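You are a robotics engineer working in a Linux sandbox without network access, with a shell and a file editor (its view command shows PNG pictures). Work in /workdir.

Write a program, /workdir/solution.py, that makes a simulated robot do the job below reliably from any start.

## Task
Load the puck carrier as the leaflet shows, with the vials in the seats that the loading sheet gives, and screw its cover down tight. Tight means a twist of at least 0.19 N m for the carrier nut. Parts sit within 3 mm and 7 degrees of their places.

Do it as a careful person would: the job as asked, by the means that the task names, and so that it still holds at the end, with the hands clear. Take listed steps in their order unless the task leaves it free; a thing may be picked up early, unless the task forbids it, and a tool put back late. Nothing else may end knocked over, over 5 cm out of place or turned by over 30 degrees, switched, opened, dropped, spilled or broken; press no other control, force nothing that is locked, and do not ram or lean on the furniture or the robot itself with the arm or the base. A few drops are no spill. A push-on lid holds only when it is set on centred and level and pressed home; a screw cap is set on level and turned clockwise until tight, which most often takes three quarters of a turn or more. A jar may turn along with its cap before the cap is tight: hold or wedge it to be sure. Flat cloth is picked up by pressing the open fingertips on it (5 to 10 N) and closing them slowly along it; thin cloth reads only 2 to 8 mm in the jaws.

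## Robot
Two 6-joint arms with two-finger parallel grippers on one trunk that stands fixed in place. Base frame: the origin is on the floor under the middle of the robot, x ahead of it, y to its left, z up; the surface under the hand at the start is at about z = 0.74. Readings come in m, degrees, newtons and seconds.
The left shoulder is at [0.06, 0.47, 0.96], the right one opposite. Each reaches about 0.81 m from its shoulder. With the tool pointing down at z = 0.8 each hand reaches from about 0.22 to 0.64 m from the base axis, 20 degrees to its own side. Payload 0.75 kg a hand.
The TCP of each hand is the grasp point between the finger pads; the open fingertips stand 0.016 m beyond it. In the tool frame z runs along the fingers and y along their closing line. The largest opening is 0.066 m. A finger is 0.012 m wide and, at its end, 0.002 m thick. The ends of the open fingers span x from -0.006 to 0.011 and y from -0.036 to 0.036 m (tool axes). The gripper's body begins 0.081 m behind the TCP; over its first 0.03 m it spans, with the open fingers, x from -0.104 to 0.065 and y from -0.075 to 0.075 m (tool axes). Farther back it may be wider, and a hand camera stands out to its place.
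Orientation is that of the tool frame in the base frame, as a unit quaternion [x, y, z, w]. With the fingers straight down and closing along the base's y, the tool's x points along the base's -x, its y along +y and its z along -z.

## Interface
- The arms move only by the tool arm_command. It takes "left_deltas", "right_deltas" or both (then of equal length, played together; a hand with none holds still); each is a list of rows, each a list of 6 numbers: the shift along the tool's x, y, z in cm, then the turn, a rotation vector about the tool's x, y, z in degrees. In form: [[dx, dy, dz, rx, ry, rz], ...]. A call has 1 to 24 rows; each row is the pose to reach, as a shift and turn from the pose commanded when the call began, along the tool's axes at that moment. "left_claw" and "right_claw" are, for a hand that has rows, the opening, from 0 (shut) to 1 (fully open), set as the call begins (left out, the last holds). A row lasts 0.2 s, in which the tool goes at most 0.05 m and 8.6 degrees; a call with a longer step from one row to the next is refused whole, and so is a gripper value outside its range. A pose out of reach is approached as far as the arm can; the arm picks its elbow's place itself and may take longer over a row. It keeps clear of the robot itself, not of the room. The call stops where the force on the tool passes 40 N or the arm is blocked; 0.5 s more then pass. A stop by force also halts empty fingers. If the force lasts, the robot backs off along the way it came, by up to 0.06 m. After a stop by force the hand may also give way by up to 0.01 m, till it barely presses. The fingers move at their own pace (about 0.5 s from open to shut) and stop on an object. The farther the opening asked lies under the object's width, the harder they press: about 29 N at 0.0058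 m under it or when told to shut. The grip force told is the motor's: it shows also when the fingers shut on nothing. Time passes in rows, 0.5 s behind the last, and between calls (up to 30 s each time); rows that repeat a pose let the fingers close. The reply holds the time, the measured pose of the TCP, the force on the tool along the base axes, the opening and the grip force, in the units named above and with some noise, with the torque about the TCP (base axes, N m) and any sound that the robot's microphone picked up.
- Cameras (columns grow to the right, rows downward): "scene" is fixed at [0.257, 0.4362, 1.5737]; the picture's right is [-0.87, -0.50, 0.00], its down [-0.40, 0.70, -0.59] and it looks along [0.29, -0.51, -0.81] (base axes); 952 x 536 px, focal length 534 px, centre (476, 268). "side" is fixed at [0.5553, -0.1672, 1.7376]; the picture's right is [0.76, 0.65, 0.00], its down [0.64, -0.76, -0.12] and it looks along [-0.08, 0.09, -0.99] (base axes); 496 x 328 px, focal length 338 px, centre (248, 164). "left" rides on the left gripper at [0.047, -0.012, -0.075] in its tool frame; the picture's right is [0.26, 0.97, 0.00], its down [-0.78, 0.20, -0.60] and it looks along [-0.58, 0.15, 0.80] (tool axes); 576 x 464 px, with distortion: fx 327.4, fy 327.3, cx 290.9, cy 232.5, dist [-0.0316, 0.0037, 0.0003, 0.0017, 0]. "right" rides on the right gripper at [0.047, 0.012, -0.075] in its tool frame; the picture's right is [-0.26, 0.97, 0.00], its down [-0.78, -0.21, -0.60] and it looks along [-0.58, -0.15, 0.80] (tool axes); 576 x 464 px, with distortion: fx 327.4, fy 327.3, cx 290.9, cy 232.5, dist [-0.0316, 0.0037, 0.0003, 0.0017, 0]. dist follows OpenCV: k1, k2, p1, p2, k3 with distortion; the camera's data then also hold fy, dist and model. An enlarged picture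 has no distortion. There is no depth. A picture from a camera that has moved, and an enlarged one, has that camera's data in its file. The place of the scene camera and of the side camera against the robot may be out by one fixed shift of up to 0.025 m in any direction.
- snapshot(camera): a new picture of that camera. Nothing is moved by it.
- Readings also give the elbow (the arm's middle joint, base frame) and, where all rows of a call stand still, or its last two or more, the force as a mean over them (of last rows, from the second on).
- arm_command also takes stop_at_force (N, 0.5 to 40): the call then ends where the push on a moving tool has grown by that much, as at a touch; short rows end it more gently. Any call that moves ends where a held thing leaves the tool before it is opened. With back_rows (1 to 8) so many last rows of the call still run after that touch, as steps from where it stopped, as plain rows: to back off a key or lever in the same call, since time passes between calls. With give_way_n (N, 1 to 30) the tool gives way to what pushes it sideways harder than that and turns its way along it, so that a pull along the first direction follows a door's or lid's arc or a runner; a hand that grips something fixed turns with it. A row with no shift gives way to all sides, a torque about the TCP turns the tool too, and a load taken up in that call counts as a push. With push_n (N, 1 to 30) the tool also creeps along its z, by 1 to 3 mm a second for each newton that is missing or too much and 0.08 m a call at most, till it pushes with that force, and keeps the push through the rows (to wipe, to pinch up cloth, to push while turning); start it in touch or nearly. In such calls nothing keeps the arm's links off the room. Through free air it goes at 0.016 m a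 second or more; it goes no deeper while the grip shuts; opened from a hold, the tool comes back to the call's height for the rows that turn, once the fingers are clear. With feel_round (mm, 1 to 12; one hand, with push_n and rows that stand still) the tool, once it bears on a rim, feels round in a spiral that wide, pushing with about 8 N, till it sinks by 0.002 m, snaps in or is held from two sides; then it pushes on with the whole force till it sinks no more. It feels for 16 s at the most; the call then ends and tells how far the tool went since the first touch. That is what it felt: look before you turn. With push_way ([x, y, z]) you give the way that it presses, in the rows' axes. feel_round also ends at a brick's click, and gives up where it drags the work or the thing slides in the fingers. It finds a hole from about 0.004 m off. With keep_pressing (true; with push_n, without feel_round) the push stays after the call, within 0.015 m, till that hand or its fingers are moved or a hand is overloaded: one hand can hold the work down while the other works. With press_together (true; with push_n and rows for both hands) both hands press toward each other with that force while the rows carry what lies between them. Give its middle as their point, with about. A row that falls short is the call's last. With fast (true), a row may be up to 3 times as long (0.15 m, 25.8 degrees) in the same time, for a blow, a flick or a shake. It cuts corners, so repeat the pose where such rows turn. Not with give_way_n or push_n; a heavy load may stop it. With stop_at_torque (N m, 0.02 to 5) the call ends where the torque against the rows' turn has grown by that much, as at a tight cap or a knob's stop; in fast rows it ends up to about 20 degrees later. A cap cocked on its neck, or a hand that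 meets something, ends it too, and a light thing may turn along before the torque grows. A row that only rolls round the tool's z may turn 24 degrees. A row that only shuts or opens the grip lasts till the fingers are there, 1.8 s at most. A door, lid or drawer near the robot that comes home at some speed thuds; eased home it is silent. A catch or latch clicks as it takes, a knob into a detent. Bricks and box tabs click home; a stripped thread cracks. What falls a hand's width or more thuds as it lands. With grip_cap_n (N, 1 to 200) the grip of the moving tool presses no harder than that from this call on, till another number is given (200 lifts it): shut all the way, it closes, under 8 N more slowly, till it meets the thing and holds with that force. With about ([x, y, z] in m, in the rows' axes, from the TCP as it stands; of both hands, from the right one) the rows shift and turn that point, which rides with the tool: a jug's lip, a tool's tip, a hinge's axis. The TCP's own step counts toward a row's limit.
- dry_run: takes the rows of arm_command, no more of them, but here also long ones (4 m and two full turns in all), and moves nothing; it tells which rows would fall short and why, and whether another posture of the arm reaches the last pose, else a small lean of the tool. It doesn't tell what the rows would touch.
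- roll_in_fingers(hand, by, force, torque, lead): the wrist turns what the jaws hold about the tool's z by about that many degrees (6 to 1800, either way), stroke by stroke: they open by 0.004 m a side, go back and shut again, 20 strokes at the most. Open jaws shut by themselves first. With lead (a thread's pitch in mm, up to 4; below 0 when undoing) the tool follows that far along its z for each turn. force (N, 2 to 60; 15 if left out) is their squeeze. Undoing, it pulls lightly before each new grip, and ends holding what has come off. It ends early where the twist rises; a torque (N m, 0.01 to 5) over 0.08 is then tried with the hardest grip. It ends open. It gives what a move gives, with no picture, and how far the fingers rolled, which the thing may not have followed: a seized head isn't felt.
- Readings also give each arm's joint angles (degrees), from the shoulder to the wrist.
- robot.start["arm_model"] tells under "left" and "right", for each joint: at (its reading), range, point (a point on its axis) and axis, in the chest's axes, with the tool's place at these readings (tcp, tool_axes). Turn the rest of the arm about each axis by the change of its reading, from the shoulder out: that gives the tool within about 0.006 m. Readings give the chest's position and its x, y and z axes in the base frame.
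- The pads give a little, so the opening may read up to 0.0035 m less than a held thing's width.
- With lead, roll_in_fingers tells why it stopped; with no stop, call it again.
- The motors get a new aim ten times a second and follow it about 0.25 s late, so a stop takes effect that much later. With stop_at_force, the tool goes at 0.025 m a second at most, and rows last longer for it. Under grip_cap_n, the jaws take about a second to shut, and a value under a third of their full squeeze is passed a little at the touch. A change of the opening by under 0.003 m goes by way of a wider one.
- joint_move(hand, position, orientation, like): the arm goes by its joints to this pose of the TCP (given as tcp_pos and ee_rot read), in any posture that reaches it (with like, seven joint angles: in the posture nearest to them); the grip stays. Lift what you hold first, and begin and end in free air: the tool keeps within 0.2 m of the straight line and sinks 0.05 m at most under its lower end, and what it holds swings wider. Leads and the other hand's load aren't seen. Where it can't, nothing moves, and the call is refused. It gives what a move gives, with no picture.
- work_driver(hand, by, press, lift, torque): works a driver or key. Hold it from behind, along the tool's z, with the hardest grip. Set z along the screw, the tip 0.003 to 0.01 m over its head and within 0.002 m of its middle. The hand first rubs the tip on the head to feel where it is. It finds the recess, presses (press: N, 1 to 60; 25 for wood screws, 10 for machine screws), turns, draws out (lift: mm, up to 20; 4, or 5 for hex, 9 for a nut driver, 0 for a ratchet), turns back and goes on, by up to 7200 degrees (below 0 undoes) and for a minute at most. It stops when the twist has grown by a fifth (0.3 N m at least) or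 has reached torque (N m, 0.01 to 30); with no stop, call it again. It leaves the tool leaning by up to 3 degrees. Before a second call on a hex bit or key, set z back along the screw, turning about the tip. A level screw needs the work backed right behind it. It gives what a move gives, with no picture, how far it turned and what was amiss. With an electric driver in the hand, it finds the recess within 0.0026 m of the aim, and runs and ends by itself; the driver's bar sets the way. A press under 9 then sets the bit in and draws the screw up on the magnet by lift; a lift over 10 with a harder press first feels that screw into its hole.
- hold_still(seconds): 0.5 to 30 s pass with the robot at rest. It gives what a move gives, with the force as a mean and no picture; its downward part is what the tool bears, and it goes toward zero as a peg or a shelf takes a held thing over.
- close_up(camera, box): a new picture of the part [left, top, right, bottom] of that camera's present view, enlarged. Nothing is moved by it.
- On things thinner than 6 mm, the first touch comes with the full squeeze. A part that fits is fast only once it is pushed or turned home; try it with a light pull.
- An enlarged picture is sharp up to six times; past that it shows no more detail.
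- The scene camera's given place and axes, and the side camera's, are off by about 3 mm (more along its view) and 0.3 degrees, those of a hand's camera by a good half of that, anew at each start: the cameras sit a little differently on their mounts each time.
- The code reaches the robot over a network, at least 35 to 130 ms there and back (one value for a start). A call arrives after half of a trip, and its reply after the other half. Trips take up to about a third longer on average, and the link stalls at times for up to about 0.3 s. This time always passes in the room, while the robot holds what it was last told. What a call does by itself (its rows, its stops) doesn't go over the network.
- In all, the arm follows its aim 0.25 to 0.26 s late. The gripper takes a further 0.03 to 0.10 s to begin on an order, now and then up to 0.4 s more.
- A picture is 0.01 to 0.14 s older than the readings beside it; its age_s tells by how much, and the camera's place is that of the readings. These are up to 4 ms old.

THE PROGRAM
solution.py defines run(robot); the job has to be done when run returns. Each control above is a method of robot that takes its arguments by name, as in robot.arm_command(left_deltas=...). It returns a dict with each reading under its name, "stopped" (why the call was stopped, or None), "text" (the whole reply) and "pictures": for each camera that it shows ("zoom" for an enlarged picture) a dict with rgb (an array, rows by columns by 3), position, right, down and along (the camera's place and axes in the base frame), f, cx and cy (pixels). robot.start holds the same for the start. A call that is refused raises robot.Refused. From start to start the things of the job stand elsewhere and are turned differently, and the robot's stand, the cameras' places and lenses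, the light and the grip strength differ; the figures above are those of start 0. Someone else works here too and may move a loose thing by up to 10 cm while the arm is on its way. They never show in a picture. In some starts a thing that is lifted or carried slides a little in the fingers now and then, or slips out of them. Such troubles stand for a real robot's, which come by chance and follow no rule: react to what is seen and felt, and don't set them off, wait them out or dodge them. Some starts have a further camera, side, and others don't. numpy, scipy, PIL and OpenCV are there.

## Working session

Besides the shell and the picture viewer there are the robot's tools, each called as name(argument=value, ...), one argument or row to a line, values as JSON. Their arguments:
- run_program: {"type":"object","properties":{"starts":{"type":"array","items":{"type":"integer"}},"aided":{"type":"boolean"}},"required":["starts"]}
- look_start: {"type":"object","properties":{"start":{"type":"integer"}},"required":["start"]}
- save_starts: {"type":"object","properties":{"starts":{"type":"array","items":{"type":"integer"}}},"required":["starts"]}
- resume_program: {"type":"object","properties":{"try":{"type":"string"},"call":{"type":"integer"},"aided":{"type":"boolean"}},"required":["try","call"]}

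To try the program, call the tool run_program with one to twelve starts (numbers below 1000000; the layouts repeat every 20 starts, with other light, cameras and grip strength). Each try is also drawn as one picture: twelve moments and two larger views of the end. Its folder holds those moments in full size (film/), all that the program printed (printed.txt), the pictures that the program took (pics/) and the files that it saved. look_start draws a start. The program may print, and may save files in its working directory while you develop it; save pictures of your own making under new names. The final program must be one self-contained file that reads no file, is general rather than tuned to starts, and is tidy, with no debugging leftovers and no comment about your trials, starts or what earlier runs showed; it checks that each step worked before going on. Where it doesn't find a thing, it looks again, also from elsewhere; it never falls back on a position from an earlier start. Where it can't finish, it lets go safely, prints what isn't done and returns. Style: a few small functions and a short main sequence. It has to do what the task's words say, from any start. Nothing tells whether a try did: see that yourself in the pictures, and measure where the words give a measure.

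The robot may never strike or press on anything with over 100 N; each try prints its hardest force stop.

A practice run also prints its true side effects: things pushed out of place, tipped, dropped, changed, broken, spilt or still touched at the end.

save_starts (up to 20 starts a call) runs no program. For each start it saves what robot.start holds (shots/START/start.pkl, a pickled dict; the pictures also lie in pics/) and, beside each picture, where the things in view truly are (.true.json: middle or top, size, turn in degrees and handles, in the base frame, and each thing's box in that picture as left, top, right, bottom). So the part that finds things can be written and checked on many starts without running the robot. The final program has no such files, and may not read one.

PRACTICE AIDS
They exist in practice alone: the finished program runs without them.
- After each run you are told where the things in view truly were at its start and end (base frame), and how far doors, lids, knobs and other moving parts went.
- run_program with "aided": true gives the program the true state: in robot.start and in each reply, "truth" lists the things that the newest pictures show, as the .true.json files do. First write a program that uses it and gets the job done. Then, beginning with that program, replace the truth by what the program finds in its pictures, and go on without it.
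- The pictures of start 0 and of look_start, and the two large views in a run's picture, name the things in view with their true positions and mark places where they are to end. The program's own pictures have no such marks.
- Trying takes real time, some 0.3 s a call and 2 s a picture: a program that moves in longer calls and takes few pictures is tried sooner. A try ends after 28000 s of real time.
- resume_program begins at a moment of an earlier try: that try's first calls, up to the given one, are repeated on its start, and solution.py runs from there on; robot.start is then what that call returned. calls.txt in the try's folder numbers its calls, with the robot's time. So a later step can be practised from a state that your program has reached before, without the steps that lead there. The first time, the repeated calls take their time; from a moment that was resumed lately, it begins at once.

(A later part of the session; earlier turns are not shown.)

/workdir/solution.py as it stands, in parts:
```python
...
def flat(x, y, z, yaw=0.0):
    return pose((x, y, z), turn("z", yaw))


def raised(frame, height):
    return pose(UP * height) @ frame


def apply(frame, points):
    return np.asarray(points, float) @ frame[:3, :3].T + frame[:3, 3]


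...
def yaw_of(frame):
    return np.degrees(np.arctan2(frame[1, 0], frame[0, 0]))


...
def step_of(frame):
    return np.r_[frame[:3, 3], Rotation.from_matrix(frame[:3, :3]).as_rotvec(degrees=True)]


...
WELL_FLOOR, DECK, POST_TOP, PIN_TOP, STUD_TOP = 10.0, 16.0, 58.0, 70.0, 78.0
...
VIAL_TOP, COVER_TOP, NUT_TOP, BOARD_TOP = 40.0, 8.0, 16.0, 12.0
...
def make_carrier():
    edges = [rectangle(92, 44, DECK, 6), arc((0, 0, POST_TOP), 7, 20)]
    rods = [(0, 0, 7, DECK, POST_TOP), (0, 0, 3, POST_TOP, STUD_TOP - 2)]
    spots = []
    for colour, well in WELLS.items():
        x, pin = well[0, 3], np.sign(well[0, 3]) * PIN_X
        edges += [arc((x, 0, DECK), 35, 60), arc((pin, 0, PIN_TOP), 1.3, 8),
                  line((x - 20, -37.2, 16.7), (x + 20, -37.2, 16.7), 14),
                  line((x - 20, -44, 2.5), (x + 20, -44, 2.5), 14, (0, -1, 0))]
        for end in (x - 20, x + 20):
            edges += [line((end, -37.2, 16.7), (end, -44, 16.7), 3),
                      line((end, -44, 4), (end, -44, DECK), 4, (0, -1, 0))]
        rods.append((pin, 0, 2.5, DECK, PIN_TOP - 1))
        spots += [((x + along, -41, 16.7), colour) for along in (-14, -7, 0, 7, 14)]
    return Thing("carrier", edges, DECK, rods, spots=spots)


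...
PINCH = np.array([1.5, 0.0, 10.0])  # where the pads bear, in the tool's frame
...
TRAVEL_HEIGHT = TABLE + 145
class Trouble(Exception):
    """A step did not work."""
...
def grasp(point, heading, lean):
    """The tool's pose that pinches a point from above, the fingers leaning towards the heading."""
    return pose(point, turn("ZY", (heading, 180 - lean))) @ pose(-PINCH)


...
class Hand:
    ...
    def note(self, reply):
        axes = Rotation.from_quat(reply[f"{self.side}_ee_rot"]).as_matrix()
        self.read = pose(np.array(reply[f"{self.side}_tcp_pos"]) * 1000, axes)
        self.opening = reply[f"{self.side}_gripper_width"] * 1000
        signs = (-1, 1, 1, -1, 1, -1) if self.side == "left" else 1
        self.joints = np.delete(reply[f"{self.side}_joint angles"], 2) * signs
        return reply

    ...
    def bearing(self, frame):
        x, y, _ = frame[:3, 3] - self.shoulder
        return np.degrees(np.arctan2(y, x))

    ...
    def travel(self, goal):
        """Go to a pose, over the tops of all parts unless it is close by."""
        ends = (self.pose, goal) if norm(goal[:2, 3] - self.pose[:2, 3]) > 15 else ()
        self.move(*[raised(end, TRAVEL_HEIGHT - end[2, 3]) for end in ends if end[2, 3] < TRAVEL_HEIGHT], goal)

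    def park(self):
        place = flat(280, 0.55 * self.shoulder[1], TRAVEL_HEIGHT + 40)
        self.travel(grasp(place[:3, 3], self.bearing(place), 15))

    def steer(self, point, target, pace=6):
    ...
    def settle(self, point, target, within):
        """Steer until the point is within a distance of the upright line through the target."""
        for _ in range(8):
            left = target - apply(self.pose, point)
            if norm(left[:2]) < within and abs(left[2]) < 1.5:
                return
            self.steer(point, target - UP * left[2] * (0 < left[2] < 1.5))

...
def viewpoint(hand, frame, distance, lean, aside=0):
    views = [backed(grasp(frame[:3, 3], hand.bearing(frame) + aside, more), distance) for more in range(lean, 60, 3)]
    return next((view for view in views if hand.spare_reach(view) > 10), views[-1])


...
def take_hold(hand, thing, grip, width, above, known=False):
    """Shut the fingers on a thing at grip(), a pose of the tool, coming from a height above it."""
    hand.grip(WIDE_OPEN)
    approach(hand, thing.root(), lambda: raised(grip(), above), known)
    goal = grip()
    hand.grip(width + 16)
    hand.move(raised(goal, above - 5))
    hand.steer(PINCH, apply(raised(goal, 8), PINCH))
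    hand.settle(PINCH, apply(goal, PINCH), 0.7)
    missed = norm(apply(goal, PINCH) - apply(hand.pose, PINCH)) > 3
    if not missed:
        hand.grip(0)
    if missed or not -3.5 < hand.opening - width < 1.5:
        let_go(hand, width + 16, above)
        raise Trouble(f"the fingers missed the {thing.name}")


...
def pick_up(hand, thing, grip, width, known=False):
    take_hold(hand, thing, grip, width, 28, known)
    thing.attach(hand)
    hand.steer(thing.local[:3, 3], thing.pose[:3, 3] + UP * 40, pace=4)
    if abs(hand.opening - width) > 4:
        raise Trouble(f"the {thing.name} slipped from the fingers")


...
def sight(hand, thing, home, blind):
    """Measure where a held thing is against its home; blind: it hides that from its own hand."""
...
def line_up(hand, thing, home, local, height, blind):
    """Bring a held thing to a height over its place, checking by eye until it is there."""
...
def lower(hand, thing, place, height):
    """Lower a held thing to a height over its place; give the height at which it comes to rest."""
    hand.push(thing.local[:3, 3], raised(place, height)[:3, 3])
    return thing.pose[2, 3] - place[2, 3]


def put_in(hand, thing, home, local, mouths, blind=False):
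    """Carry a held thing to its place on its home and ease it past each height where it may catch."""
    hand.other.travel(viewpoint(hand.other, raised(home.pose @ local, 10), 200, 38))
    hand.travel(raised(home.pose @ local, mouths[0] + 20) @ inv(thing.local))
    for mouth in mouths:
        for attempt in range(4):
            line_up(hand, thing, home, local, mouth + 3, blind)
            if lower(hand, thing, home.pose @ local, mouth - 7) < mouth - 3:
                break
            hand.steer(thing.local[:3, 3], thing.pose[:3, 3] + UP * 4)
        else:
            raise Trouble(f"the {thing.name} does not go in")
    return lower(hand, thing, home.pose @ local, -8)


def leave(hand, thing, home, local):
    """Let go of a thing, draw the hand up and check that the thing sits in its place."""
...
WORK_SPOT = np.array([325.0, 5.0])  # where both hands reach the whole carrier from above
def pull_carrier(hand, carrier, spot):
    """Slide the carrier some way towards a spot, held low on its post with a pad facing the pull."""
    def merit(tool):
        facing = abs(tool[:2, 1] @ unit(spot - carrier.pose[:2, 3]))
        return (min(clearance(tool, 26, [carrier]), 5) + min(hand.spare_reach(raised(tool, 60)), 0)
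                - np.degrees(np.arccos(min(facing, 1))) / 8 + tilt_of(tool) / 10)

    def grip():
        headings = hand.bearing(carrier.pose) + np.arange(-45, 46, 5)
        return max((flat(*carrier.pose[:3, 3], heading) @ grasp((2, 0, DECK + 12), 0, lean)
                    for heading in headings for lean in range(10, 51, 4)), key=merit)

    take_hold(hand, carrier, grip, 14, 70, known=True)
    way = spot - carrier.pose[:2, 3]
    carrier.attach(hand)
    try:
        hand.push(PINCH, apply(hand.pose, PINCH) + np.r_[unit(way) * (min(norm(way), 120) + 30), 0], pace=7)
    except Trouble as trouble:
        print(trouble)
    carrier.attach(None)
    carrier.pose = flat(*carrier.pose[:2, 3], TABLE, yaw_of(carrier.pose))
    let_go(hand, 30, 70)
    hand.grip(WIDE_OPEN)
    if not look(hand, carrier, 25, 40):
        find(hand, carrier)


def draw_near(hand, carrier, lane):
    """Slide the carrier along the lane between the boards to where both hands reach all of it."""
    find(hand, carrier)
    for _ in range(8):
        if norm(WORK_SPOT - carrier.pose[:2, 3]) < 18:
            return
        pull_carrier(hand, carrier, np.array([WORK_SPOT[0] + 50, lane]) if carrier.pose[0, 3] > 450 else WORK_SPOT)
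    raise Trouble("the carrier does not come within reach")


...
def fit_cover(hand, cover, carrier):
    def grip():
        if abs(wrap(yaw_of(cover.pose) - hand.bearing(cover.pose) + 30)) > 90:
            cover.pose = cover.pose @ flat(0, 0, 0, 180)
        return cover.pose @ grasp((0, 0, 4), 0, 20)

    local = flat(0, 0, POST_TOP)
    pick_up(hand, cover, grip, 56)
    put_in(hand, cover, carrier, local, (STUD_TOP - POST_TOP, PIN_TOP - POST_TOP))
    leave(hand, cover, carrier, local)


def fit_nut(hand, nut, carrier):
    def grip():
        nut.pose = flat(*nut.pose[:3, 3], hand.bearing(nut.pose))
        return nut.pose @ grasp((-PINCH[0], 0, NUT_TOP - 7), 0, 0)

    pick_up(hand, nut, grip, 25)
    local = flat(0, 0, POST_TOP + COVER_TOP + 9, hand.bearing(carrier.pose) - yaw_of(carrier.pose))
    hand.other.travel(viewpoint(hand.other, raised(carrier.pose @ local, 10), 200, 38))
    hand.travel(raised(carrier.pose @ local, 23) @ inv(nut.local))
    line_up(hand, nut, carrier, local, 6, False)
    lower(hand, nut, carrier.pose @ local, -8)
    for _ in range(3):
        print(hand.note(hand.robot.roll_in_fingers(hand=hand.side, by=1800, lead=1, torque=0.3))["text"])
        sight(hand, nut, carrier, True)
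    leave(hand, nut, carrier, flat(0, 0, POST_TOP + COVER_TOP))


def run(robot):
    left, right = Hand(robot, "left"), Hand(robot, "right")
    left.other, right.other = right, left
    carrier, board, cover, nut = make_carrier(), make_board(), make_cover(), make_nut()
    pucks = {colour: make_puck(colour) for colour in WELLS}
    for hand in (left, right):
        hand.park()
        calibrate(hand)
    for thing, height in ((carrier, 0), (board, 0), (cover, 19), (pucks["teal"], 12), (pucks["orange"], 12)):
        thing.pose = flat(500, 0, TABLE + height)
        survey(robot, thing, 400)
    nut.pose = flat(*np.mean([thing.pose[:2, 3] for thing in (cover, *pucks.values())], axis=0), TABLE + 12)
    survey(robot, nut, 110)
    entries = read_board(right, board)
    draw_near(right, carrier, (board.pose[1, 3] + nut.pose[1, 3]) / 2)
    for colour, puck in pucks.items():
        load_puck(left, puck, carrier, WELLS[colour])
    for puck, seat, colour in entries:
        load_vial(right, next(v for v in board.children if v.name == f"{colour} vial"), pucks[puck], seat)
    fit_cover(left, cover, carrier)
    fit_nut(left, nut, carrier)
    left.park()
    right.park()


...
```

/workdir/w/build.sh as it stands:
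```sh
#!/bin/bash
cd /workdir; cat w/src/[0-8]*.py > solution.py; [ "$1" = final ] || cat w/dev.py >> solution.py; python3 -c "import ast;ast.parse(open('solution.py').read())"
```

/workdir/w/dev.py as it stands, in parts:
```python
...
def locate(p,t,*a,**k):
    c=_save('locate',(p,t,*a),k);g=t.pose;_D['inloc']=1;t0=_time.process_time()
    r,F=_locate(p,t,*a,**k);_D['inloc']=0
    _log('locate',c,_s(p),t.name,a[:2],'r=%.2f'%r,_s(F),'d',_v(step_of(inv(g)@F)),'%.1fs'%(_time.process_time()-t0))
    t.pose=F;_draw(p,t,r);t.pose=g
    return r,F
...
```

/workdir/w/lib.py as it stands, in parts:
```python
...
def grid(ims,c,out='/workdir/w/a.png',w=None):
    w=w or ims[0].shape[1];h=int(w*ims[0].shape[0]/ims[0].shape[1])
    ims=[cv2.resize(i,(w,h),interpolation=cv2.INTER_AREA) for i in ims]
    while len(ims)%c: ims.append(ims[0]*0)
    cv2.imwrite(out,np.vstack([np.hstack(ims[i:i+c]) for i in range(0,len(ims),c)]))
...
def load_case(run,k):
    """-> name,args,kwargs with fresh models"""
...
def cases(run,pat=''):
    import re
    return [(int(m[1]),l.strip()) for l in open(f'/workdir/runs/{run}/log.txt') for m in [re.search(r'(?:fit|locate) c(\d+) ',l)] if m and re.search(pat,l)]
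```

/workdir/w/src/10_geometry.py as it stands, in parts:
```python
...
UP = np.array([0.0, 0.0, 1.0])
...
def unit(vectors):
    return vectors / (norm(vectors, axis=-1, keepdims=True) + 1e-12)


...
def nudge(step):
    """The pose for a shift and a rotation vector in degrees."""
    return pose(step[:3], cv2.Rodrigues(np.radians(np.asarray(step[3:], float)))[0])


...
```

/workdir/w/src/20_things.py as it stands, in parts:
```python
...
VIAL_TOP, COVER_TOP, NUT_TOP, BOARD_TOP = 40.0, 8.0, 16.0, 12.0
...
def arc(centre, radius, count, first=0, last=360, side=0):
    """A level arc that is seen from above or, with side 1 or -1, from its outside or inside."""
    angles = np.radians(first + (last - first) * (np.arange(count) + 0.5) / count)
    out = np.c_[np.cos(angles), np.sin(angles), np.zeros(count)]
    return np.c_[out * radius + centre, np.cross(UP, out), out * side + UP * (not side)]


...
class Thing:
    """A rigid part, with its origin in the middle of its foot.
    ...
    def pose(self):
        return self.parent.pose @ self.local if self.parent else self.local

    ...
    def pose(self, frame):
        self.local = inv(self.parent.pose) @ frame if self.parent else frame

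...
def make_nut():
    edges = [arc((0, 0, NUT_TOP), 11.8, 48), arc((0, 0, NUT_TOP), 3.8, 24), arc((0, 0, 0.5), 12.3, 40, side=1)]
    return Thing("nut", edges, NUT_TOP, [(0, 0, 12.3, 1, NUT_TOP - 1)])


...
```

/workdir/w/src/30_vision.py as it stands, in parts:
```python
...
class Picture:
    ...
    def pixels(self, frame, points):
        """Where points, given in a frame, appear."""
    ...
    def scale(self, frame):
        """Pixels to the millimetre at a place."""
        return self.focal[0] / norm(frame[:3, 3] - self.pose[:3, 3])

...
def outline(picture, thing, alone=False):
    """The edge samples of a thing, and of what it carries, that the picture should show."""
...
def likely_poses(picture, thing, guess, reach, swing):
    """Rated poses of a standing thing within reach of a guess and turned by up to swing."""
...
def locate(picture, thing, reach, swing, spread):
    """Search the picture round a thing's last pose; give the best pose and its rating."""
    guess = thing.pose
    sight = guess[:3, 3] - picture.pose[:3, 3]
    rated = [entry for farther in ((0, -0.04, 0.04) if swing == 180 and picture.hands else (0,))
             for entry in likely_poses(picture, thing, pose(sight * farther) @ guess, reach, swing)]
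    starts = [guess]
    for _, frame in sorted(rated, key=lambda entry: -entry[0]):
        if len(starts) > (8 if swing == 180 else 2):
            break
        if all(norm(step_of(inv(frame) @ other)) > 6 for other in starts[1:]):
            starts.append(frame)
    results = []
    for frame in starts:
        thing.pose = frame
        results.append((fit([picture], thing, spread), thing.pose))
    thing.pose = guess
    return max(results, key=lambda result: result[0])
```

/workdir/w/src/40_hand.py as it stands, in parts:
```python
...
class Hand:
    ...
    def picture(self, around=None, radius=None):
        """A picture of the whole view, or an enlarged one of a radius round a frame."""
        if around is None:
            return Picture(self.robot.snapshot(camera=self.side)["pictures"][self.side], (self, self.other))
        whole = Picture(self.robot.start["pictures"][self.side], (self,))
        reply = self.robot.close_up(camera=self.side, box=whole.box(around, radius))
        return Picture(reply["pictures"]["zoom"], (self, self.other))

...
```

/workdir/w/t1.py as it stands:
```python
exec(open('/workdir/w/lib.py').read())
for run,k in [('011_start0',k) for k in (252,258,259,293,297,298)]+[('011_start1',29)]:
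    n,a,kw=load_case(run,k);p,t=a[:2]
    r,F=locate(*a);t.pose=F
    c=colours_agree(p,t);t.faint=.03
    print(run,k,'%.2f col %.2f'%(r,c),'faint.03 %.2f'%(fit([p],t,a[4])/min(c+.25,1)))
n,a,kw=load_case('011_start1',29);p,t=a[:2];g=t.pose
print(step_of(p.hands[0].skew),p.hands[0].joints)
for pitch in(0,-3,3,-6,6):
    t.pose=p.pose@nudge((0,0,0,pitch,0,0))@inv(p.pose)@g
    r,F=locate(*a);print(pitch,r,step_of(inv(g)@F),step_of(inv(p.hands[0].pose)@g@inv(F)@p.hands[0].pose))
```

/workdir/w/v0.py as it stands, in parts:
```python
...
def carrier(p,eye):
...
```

```bash
cd /workdir && awk '$1>=225 && $1<=372' runs/011_start0/log.txt | grep "steer\|load_\|lower\|line_up\|fit \|claw" | sed 's/  */ /g; s/ w [0-9.]*$//' | cut -c1-120
```

```text
 225.7 steer [-2.1 -1.0 -9.4] left [0.4 -0.3 0.3] F [0.6 -1.2 0.6]
 226.7 claw call#182 0.0 -> 10.4 29.4
 229.5 steer [0.0 0.0 40.0] left [1.5 0.5 4.7] F [-0.2 0.6 -1.8]
 239.3 line_up right blue vial teal puck [-6.5 20.0 6.0 -142.1 0.0] 19.00 False
 239.3 fit c70 (P37) teal puck r=0.68 d [-0.2 0.3 0.2 -0.1 0.0 -0.1]
 239.3 fit c73 (P38) teal puck r=0.59 d [-0.0 0.2 -0.1 -0.1 0.1 -0.1]
 239.3 fit c74 (P37,P38) blue vial r=0.50 d [-0.5 -0.1 0.4 -0.3 0.5 0.0]
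 241.5 steer [-6.3 6.6 -13.7] left [-0.4 0.0 2.0] F [-0.5 -3.0 0.3]
 242.3 steer [-0.4 0.0 2.0] left [0.4 0.2 -0.2] F [-0.7 -1.4 -0.9]
 243.1 steer [0.4 0.2 -0.2] left [0.0 -1.5 -0.6] F [0.4 1.2 -1.9]
 243.9 steer [0.0 -1.5 -0.6] left [-0.5 -1.2 -0.6] F [0.0 2.2 -1.0]
 244.8 steer [-0.5 -1.2 -0.6] left [0.2 0.1 0.7] F [1.3 2.5 -1.1]
 244.8 fit c76 (P39) teal puck r=0.64 d [-0.0 0.1 0.2 -0.1 0.0 0.1]
 244.8 fit c79 (P40) teal puck r=0.57 d [0.0 0.1 -0.1 -0.1 0.0 -0.1]
 244.8 fit c80 (P39,P40) blue vial r=0.62 d [-0.0 -0.0 -0.4 0.1 1.0 0.0]
 246.6 steer [0.1 0.7 0.0] left [-0.5 0.5 0.2] F [0.1 1.6 -0.9]
 247.4 steer [-0.5 0.5 0.0] left [-0.6 0.4 -0.0] F [1.1 1.5 0.1]
 248.2 steer [-0.6 0.4 0.0] left [0.1 0.5 0.0] F [0.5 -0.2 -0.2]
 249.0 steer [0.1 0.5 0.0] left [0.0 0.3 -0.1] F [0.9 2.1 -0.8]
 249.0 lower right blue vial [308.0 -34.6 757.3 60.0 0.7] 9.00
 250.4 steer [0.0 0.3 -9.9] left [-0.2 0.4 0.2] F [0.3 -0.8 0.7]
 250.4 lower right blue vial [308.0 -34.6 757.3 60.0 0.7] -8
 252.3 steer [-0.2 0.4 -16.8] left [-2.3 -1.6 -8.0] F [-2.2 -4.3 13.5]
 254.1 claw call#202 17.4 -> 17.5 0.1
 256.4 steer [0.0 0.0 45.0] left [-0.2 -0.4 3.9] F [0.5 0.4 -1.5]
 257.4 claw call#204 66.0 -> 65.8 0.1
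 257.4 fit c82 (P41) blue vial r=0.64 d [0.2 -0.2 -0.7 0.1 0.1 0.0]
 257.4 load_vial right green vial teal puck [-21.0 0.0]
 258.5 claw call#206 66.0 -> 65.8 0.0
 264.7 claw call#209 28.0 -> 28.0 0.2
 266.8 steer [0.9 0.3 -12.5] left [0.3 -0.7 -2.5] F [-3.3 -0.9 0.9]
 267.8 steer [0.3 -0.7 -10.5] left [-0.2 -1.0 0.9] F [-3.2 -0.8 1.1]
 268.6 steer [-0.2 -1.0 0.0] left [-2.1 -1.7 -2.2] F [-2.6 -1.0 0.3]
 269.4 steer [-2.1 -1.7 -1.3] left [-1.0 -1.2 -0.8] F [1.9 1.2 -1.1]
 270.2 steer [-1.0 -1.2 -0.8] left [-0.6 -1.0 -0.6] F [2.4 1.4 -0.6]
 271.0 steer [-0.6 -1.0 -0.6] left [-0.5 0.6 -0.2] F [2.7 0.6 -2.1]
 271.8 steer [-0.5 0.6 -0.2] left [0.2 1.0 0.7] F [3.4 0.2 -0.9]
 272.6 steer [0.2 1.0 0.0] left [-0.7 1.0 -0.1] F [-0.3 0.8 -0.5]
 273.5 steer [-0.7 1.0 0.0] left [0.4 0.8 0.3] F [3.0 0.7 -1.0]
 274.5 claw call#220 0.0 -> 10.4 28.9
 277.1 steer [0.0 0.0 40.0] left [1.5 -0.4 2.7] F [0.1 0.2 -2.5]
 282.8 line_up right green vial teal puck [-21.0 0.0 6.0 -130.9 0.0] 19.00 False
 282.8 fit c85 (P43) teal puck r=0.63 d [-0.2 -0.3 -0.0 -0.0 0.0 0.5]
 282.8 fit c88 (P44) teal puck r=0.60 d [-0.2 -0.1 -0.2 -0.2 -0.0 -0.2]
 282.8 fit c89 (P43,P44) green vial r=0.51 d [-0.3 0.0 0.3 0.4 0.3 -0.0]
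 285.6 steer [0.5 1.8 -0.1] left [-0.2 0.5 -0.5] F [-2.3 -2.0 0.8]
 286.4 steer [-0.2 0.5 -0.5] left [-0.3 -0.1 -0.4] F [-1.1 -2.4 0.7]
 286.4 fit c91 (P45) teal puck r=0.62 d [-0.1 -0.2 -0.0 -0.0 0.0 -0.1]
 286.4 fit c94 (P46) teal puck r=0.58 d [-0.2 -0.0 -0.2 -0.2 0.0 -0.2]
 286.4 fit c95 (P45,P46) green vial r=0.59 d [-0.4 0.1 0.2 0.4 0.7 0.0]
 286.4 lower right green vial [314.2 -8.7 758.8 71.7 0.7] 9.00
 288.7 steer [-0.3 0.1 -10.6] left [-2.1 -3.1 -5.3] F [-1.4 -3.7 8.1]
 290.3 steer [0.0 0.0 4.0] left [-0.5 -2.4 -0.9] F [-1.0 -2.6 -0.1]
 290.3 line_up right green vial teal puck [-21.0 0.0 6.0 -130.9 0.0] 19.00 False
 290.3 fit c97 (P47) teal puck r=0.63 d [-0.1 -0.2 0.0 0.0 0.0 0.0]
 290.3 fit c100 (P48) teal puck r=0.57 d [-0.2 -0.0 -0.1 -0.1 0.0 -0.2]
 290.3 fit c101 (P47,P48) green vial r=0.60 d [-0.7 0.1 0.6 0.6 0.6 -0.0]
 292.9 steer [-0.3 0.5 4.0] left [-0.5 0.5 -0.0] F [0.9 2.7 -1.7]
 293.7 steer [-0.5 0.5 -0.0] left [0.4 -0.6 0.3] F [2.0 3.2 -0.9]
 294.5 steer [0.4 -0.6 0.0] left [1.0 0.0 0.2] F [-0.7 -0.6 -1.3]
 295.3 steer [1.0 0.0 0.0] left [0.6 -0.5 -0.3] F [0.9 1.5 -0.7]
 296.1 steer [0.6 -0.5 0.0] left [1.3 0.6 0.5] F [-0.5 -1.8 -0.8]
 297.0 steer [1.3 0.6 0.0] left [0.9 -0.2 -0.3] F [-0.9 -1.6 -0.2]
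 297.8 steer [0.9 -0.2 0.0] left [-0.3 0.1 -0.1] F [-1.9 -0.9 -0.4]
 297.8 fit c103 (P49) teal puck r=0.62 d [-0.0 -0.2 -0.0 0.0 0.0 -0.1]
 297.8 fit c106 (P50) teal puck r=0.57 d [-0.2 0.0 -0.2 -0.1 0.0 -0.2]
 297.8 fit c107 (P49,P50) green vial r=0.59 d [-0.6 0.1 0.6 0.4 0.3 -0.0]
 297.8 lower right green vial [314.7 -8.6 758.3 71.5 0.7] 9.00
 300.2 steer [-0.1 -0.2 -9.8] left [-3.8 -4.2 -7.3] F [0.4 -0.8 3.4]
 301.8 steer [0.0 -0.0 4.0] left [-1.7 -1.9 -2.8] F [-1.0 -1.4 0.6]
 301.8 line_up right green vial teal puck [-21.0 0.0 6.0 -130.9 0.0] 19.00 False
 301.8 fit c109 (P51) teal puck r=0.63 d [-0.1 -0.2 0.0 -0.0 0.0 -0.1]
 301.8 fit c112 (P52) teal puck r=0.58 d [-0.1 0.1 -0.1 -0.1 0.0 -0.1]
 301.8 fit c113 (P51,P52) green vial r=0.55 d [-0.4 0.1 0.3 0.5 0.6 -0.0]
 303.7 steer [-4.2 -6.4 -4.1] left [-2.3 -1.1 1.2] F [2.8 3.0 -1.4]
 304.5 steer [-2.3 -1.1 0.0] left [-1.0 1.0 -0.1] F [2.4 2.1 -1.6]
 305.3 steer [-1.0 1.0 0.0] left [-0.6 0.7 -0.4] F [0.7 1.5 -0.7]
 306.2 steer [-0.6 0.7 0.0] left [0.5 0.0 -0.0] F [1.8 2.2 -1.0]
 307.0 steer [0.5 0.0 0.0] left [0.9 0.1 0.4] F [1.3 2.9 -1.0]
 307.8 steer [0.9 0.1 0.0] left [0.2 -0.5 -0.2] F [0.8 2.1 -0.7]
 308.6 steer [0.2 -0.5 0.0] left [1.0 0.5 0.6] F [-0.4 0.1 -0.6]
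 309.4 steer [1.0 0.5 0.0] left [-0.5 0.5 -0.2] F [-0.2 -1.1 0.4]
 309.4 fit c115 (P53) teal puck r=0.61 d [0.1 -0.1 0.1 0.0 0.0 -0.1]
 309.4 fit c118 (P54) teal puck r=0.57 d [-0.2 0.1 -0.2 -0.1 -0.0 -0.0]
 309.4 fit c119 (P53,P54) green vial r=0.56 d [-0.7 0.1 0.4 0.4 0.9 -0.0]
 311.1 steer [-0.4 0.6 0.0] left [-0.9 0.4 -0.1] F [-0.7 -1.3 0.5]
 312.0 steer [-0.9 0.4 0.0] left [-0.7 0.3 -0.0] F [-0.8 -0.9 0.0]
 312.8 steer [-0.7 0.3 0.0] left [-0.4 0.6 0.0] F [0.7 -1.0 -0.5]
 313.6 steer [-0.4 0.6 0.0] left [0.4 -0.8 -0.4] F [1.9 0.8 -0.4]
 314.4 steer [0.4 -0.8 0.0] left [0.8 -0.3 0.2] F [-0.2 0.5 0.1]
 315.2 steer [0.8 -0.3 0.0] left [0.3 -0.5 -0.2] F [0.6 2.1 0.6]
 316.1 steer [0.3 -0.5 0.0] left [1.0 0.4 0.6] F [-0.6 0.1 -0.3]
 316.9 steer [1.0 0.4 0.0] left [0.4 -0.3 -0.9] F [-1.7 -0.8 1.2]
 316.9 lower right green vial [314.7 -9.1 758.4 71.7 0.7] 9.00
 318.3 steer [0.4 -0.3 -9.6] left [-1.5 -2.0 -5.3] F [-1.6 -1.6 5.0]
 319.1 lower right green vial [314.7 -9.1 758.4 71.7 0.7] -8
 321.2 steer [-0.6 -0.2 -20.3] left [-1.9 -1.5 -8.1] F [-4.2 -8.0 11.7]
 323.0 claw call#273 17.4 -> 17.5 0.1
 325.2 steer [0.0 0.0 45.0] left [-2.3 -2.8 -0.1] F [-1.2 -0.2 -1.5]
 326.2 claw call#275 66.0 -> 66.1 0.0
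 326.2 fit c121 (P55) green vial r=0.69 d [0.3 -0.3 -1.4 -0.1 0.5 -0.0]
 326.2 load_vial right yellow vial teal puck [-6.5 -20.0]
 327.4 claw call#277 66.0 -> 66.1 0.1
 333.0 claw call#280 28.0 -> 27.7 0.1
 335.0 steer [-0.6 -1.0 -15.6] left [-0.3 -1.5 0.2] F [-0.6 -0.5 1.0]
 336.1 steer [-0.3 -1.5 -7.8] left [-0.8 -1.4 -1.6] F [0.1 1.1 0.4]
 336.9 steer [-0.8 -1.4 -1.6] left [0.1 0.7 0.7] F [1.3 0.9 1.0]
 337.9 claw call#285 0.0 -> 10.5 28.6
 340.8 steer [0.0 0.0 40.0] left [1.6 2.0 5.4] F [0.2 0.5 -2.0]
 346.1 line_up right yellow vial teal puck [-6.5 -20.0 6.0 170.8 0.0] 19.00 False
 346.1 fit c124 (P57) teal puck r=0.72 d [-0.1 -0.0 -0.2 0.0 -0.0 -0.2]
 346.1 fit c127 (P58) teal puck r=0.55 d [-0.1 0.1 -0.1 -0.1 -0.1 0.1]
 346.1 fit c128 (P57,P58) yellow vial r=0.59 d [0.1 -0.0 -0.5 -0.0 0.7 0.0]
 349.1 steer [2.0 0.9 -0.5] left [-0.0 -0.8 -0.2] F [-1.3 -2.7 0.1]
 349.9 steer [-0.0 -0.8 -0.2] left [-0.4 -0.5 -0.2] F [-0.4 0.7 0.3]
 350.7 steer [-0.4 -0.5 -0.2] left [-0.2 0.1 -0.1] F [0.8 1.0 -0.7]
 350.7 fit c130 (P59) teal puck r=0.67 d [-0.1 0.1 -0.2 -0.0 0.0 -0.1]
 350.7 fit c133 (P60) teal puck r=0.54 d [-0.1 0.2 -0.1 -0.1 -0.1 0.3]
 350.7 fit c134 (P59,P60) yellow vial r=0.62 d [-0.2 -0.0 0.0 -0.1 0.3 0.0]
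 352.5 steer [-1.2 1.0 -0.3] left [-1.1 1.0 -0.2] F [-1.0 -1.9 1.5]
 353.3 steer [-1.1 1.0 -0.2] left [-0.5 0.4 1.5] F [-1.3 -2.9 0.9]
 354.1 steer [-0.5 0.4 0.0] left [-0.1 -0.7 -0.5] F [-1.6 -2.9 1.0]
 354.9 steer [-0.1 -0.7 0.0] left [-0.1 -0.6 0.0] F [0.3 -1.0 -0.3]
 355.7 steer [-0.1 -0.6 0.0] left [0.0 -0.2 -0.0] F [-0.7 -1.8 -0.4]
 355.7 lower right yellow vial [292.7 3.5 755.7 13.2 0.7] 9.00
 357.2 steer [0.0 -0.2 -9.0] left [-0.6 -0.9 -1.8] F [0.7 -0.3 1.5]
 358.0 lower right yellow vial [292.7 3.5 755.7 13.2 0.7] -8
 360.0 steer [-0.4 -0.6 -18.1] left [-1.1 -1.1 -8.1] F [-3.0 -7.8 11.7]
 361.8 claw call#306 17.4 -> 17.6 0.0
 364.1 steer [0.0 0.0 45.0] left [-0.3 -1.5 1.1] F [-0.5 -0.1 -0.8]
 365.1 claw call#308 66.0 -> 65.9 0.1
 365.1 fit c136 (P61) yellow vial r=0.78 d [0.1 0.5 1.0 0.3 -0.6 -0.0]
 365.1 load_vial right red vial teal puck [17.0 -12.3]
 366.3 claw call#310 66.0 -> 65.9 0.0
```

```bash
cd /workdir && cat > w/t2.py <<'EOF'
exec(open('/workdir/w/lib.py').read())
ims=[]
for run in('011_start0','011_start1'):
  for k,l in cases(run,'locate.* nut'):
    n,a,kw=load_case(run,k);p,t=a[:2];r,F=locate(*a);t.pose=F
    c=p.pixels(F,np.array([0,0,8.]));s=300/(44*p.scale(F))
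    M=np.array([[s,0,150-s*c[0]],[0,s,150-s*c[1]]]);im=cv2.warpAffine(np.ascontiguousarray(p.rgb[:,:,::-1]),M,(300,300),flags=cv2.INTER_CUBIC)
    ims.append(im.copy())
    for q in p.pixels(F,outline(p,t)[:,:3]): cv2.circle(im,tuple(int(v*16) for v in M@np.r_[q,1]),12,(0,255,0),-1,cv2.LINE_AA,4)
    cv2.putText(im,'%.2f'%r,(5,20),0,.6,(0,0,255),1);ims.append(im)
im=cv2.imread('runs/011_start0/raw/131.png')[100:250,220:370];ims.append(cv2.resize(im,(300,300),interpolation=cv2.INTER_CUBIC))
im=cv2.imread('runs/011_start0/raw/132.png')[260:350,240:330];ims.append(cv2.resize(im,(300,300),interpolation=cv2.INTER_CUBIC))
grid(ims,6)
EOF
python3 w/t2.py
```

```text
(no output)
```

View /workdir/w/a.png

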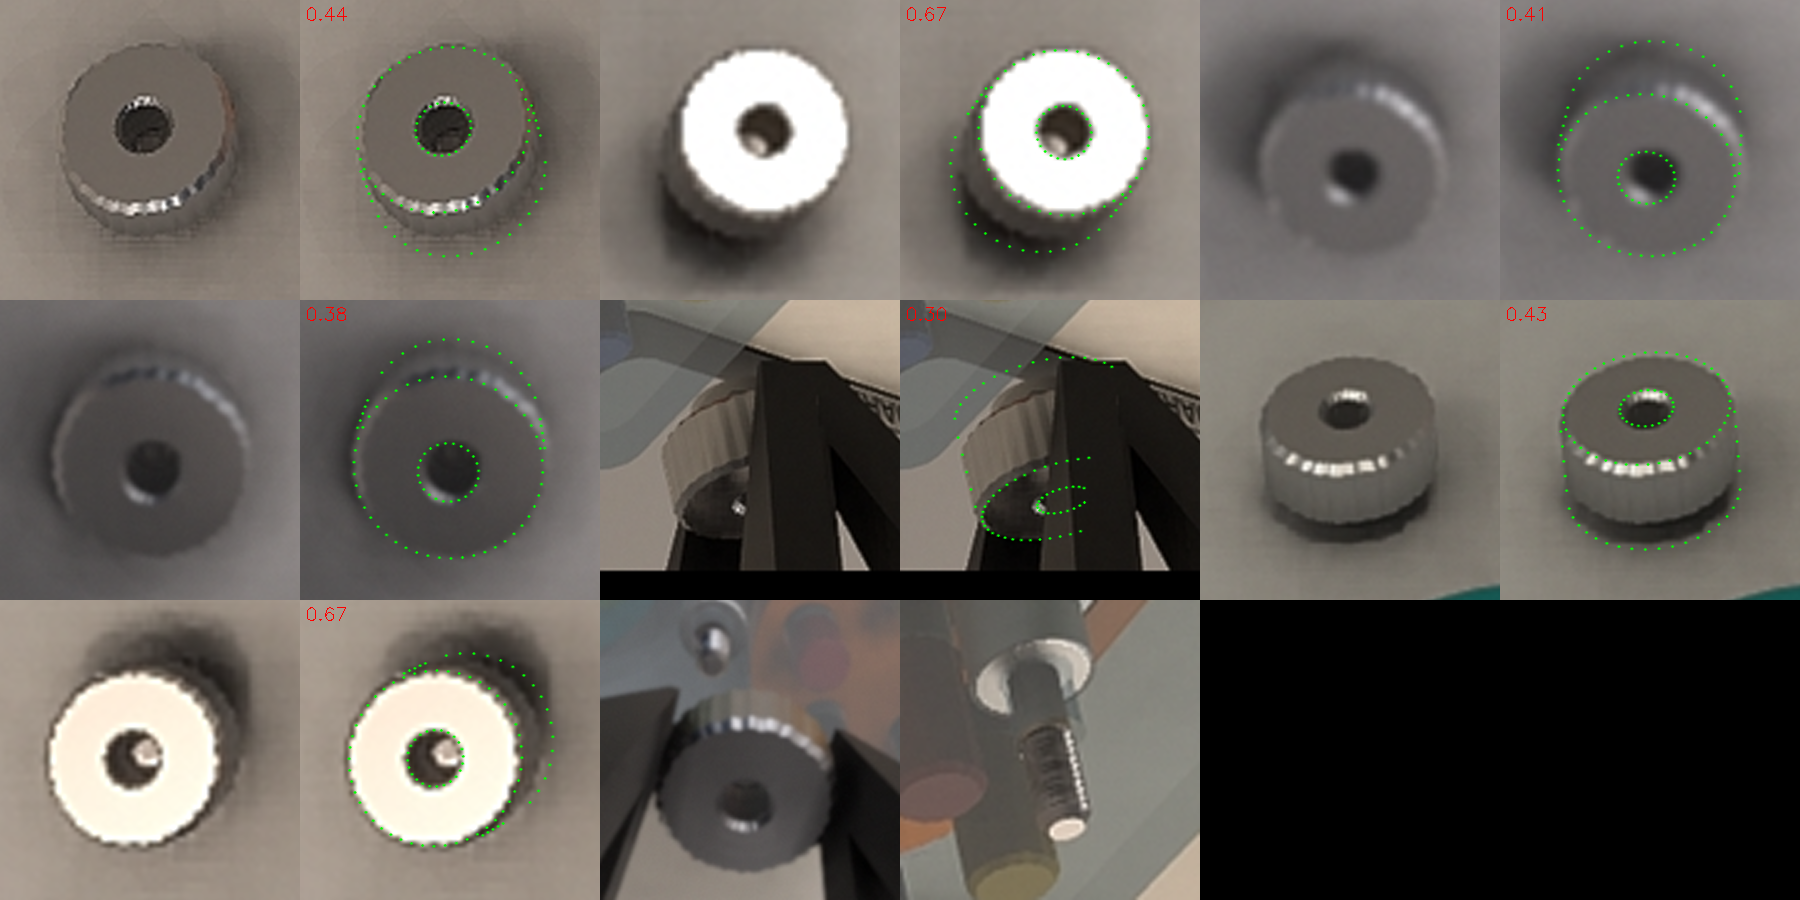

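```bash
cd /workdir && python3 - <<'EOF'
import re
def sub(f,a,b):
    s=open(f).read();assert a in s,(f,a);open(f,'w').write(s.replace(a,b))
sub('w/src/20_things.py','''    edges = [arc((0, 0, NUT_TOP), 11.8, 48), arc((0, 0, NUT_TOP), 3.8, 24), arc((0, 0, 0.5), 12.3, 40, side=1)]
    return Thing("nut", edges, NUT_TOP, [(0, 0, 12.3, 1, NUT_TOP - 1)])''','''    edges = [arc((0, 0, NUT_TOP - 0.2), 11.8, 48), arc((0, 0, NUT_TOP), 3.7, 24),
             arc((0, 0, 4.8), 12.2, 40, side=1), arc((0, 0, 0.2), 9, 32, side=1)]
    return Thing("nut", edges, NUT_TOP, [(0, 0, 12.2, 5, NUT_TOP - 1)], faint=0.05)''')
sub('w/src/30_vision.py','''    sight = guess[:3, 3] - picture.pose[:3, 3]
    rated = [entry for farther in ((0, -0.04, 0.04) if swing == 180 and picture.hands else (0,))
             for entry in likely_poses(picture, thing, pose(sight * farther) @ guess, reach, swing)]
    starts = [guess]
    for _, frame in sorted(rated, key=lambda entry: -entry[0]):
        if len(starts) > (8 if swing == 180 else 2):''','''    sight = guess[:3, 3] - picture.pose[:3, 3]
    guesses = [guess]
    if picture.hands and reach > 30:
        eye, across = pose(picture.pose[:3, 3]), unit(np.cross(sight, UP))
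        guesses += [eye @ nudge(np.r_[sight * farther, across * pitch]) @ inv(eye) @ guess
                    for farther, pitch in ((-0.04, 0), (0.04, 0), (0, -3), (0, 3))]
    rated = [entry for frame in guesses for entry in likely_poses(picture, thing, frame, reach, swing)]
    starts = [guess]
    for _, frame in sorted(rated, key=lambda entry: -entry[0]):
        if len(starts) > (8 if reach > 30 else 2):''')
EOF
cat > w/ed.py <<'EOF'
import glob,re
def sub(f,a,b):
    f=glob.glob(f'/workdir/w/src/{f}*')[0] if '/' not in f else f
    s=open(f).read();assert s.count(a)==1,(f,s.count(a),a);open(f,'w').write(s.replace(a,b))
def fn(f,name,new):
    """replace a top-level function or a method"""
    f=glob.glob(f'/workdir/w/src/{f}*')[0];s=open(f).read()
    m=re.search(r'^( *)def %s\(.*?(?=\n+\1[^ \n]|\n+[^ \n]|\n*\Z)'%name,s,re.S|re.M);assert m,name
    open(f,'w').write(s[:m.start()]+new.strip('\n')+s[m.end():])
EOF
python3 w/t2.py; python3 w/t1.py | head -8
```

```text
011_start0 252 0.52 col 1.00 faint.03 0.58
011_start0 258 0.27 col 0.93 faint.03 0.41
011_start0 259 0.51 col 1.00 faint.03 0.57
011_start0 293 0.30 col 0.83 faint.03 0.43
011_start0 297 0.27 col 0.84 faint.03 0.39
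011_start0 298 0.35 col 0.65 faint.03 0.46
011_start1 29 0.56 col 1.00 faint.03 0.65
[ 0.    0.    0.   -4.34 -2.38  0.31] [ 64.5 -11.3 147.5 -38.9   9.4  40.6]
```

View /workdir/w/a.png

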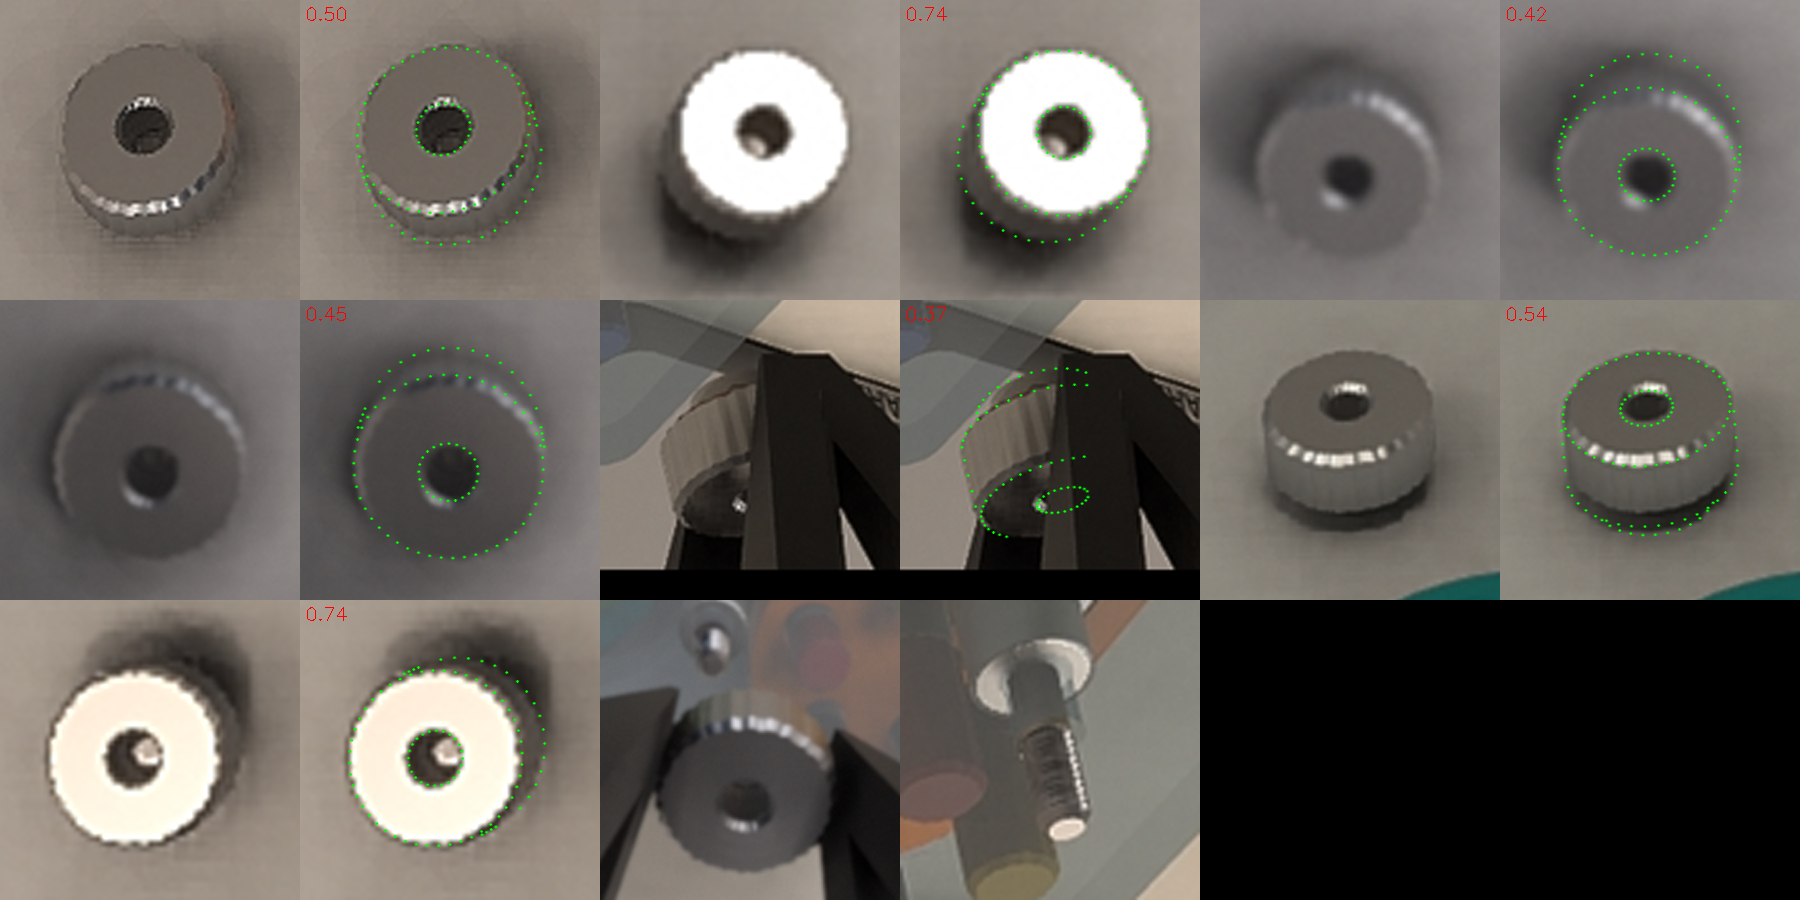

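```bash
cd /workdir && python3 - <<'EOF'
exec(open('w/ed.py').read())
sub('20','arc((0, 0, 4.8), 12.2, 40, side=1), arc((0, 0, 0.2), 9, 32, side=1)]','arc((0, 0, 6.5), 12.2, 40, side=1)]')
sub('20','[(0, 0, 12.2, 5, NUT_TOP - 1)]','[(0, 0, 12.2, 6.5, NUT_TOP - 1)]')
sub('20','arc((0, 0, POST_TOP), 7, 20)]','arc((0, 0, POST_TOP), 7, 20), arc((0, 0, STUD_TOP), 1.9, 10)]')
fn('70','draw_near','''
def draw_near(left, right, carrier, lane):
    """Slide the carrier along the lane between the boards to where both hands reach all of it."""
    for hand in (right, left) * 4:
        if norm(WORK_SPOT - carrier.pose[:2, 3]) < 22:
            return
        hand.other.park()
        pull_carrier(hand, carrier, np.array([WORK_SPOT[0] + 50, lane]) if carrier.pose[0, 3] > 450 else WORK_SPOT)
    raise Trouble("the carrier does not come within reach")
''')
sub('70','take_hold(hand, carrier, grip, 14, 70, known=True)','take_hold(hand, carrier, grip, 14, 70)')
sub('70','draw_near(right, carrier,','draw_near(left, right, carrier,')
sub('70','''    pick_up(hand, cover, grip, 56)
    put_in(hand, cover, carrier, local, (STUD_TOP - POST_TOP,''','''    pick_up(hand, cover, grip, 56)
    carrier.faint = cover.faint
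    put_in(hand, cover, carrier, local, (STUD_TOP - 1 - POST_TOP,''')
fn('70','fit_nut','''
def fit_nut(hand, nut, carrier):
    def grip():
        nut.pose = flat(*nut.pose[:3, 3], hand.bearing(nut.pose))
        return nut.pose @ grasp((-PINCH[0], 0, NUT_TOP - 5), 0, 0)

    pick_up(hand, nut, grip, 25)
    local = flat(0, 0, POST_TOP + COVER_TOP, hand.other.bearing(carrier.pose) - 170 - yaw_of(carrier.pose))
    hand.other.travel(viewpoint(hand.other, raised(carrier.pose @ local, 10), 200, 38))
    hand.travel(raised(carrier.pose @ local, 32) @ inv(nut.local))
    line_up(hand, nut, carrier, local, 15, False)
    lower(hand, nut, carrier.pose @ local, 2)
    sight(hand, nut, carrier, False)
    for by in (360, 1440, 1800, 1800):
        reply = hand.note(hand.robot.roll_in_fingers(hand=hand.side, by=by, lead=1, torque=0.3))
        sight(hand, nut, carrier, True)
        print(by, step_of(inv(carrier.pose @ local) @ nut.pose), step_of(inv(carrier.pose @ local) @ hand.pose)[:3], hand.joints[5])
        if nut.pose[2, 3] - (carrier.pose @ local)[2, 3] < 0.6:
            break
    leave(hand, nut, carrier, local)
''')
sub('60','mouth - 7) < mouth - 3','mouth - 8) < mouth - 2')
sub('60','hand.settle(PINCH, apply(goal, PINCH), 0.7)','hand.settle(PINCH, apply(goal, PINCH), 1.1)')
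sub('40','''        place = flat(280, 0.55 * self.shoulder[1], TRAVEL_HEIGHT + 40)
        self.travel(grasp(place[:3, 3], self.bearing(place), 15))''','''        place = flat(280, 0.55 * self.shoulder[1], TRAVEL_HEIGHT + 40)
        if norm(place[:3, 3] - self.pose[:3, 3]) > 40:
            self.travel(grasp(place[:3, 3], self.bearing(place), 15))''')
EOF
w/build.sh; cat >> solution.py <<'EOF'
load_puck=load_vial=lambda *a:0
read_board=lambda *a:[]
EOF
```

```text
(no output)
```

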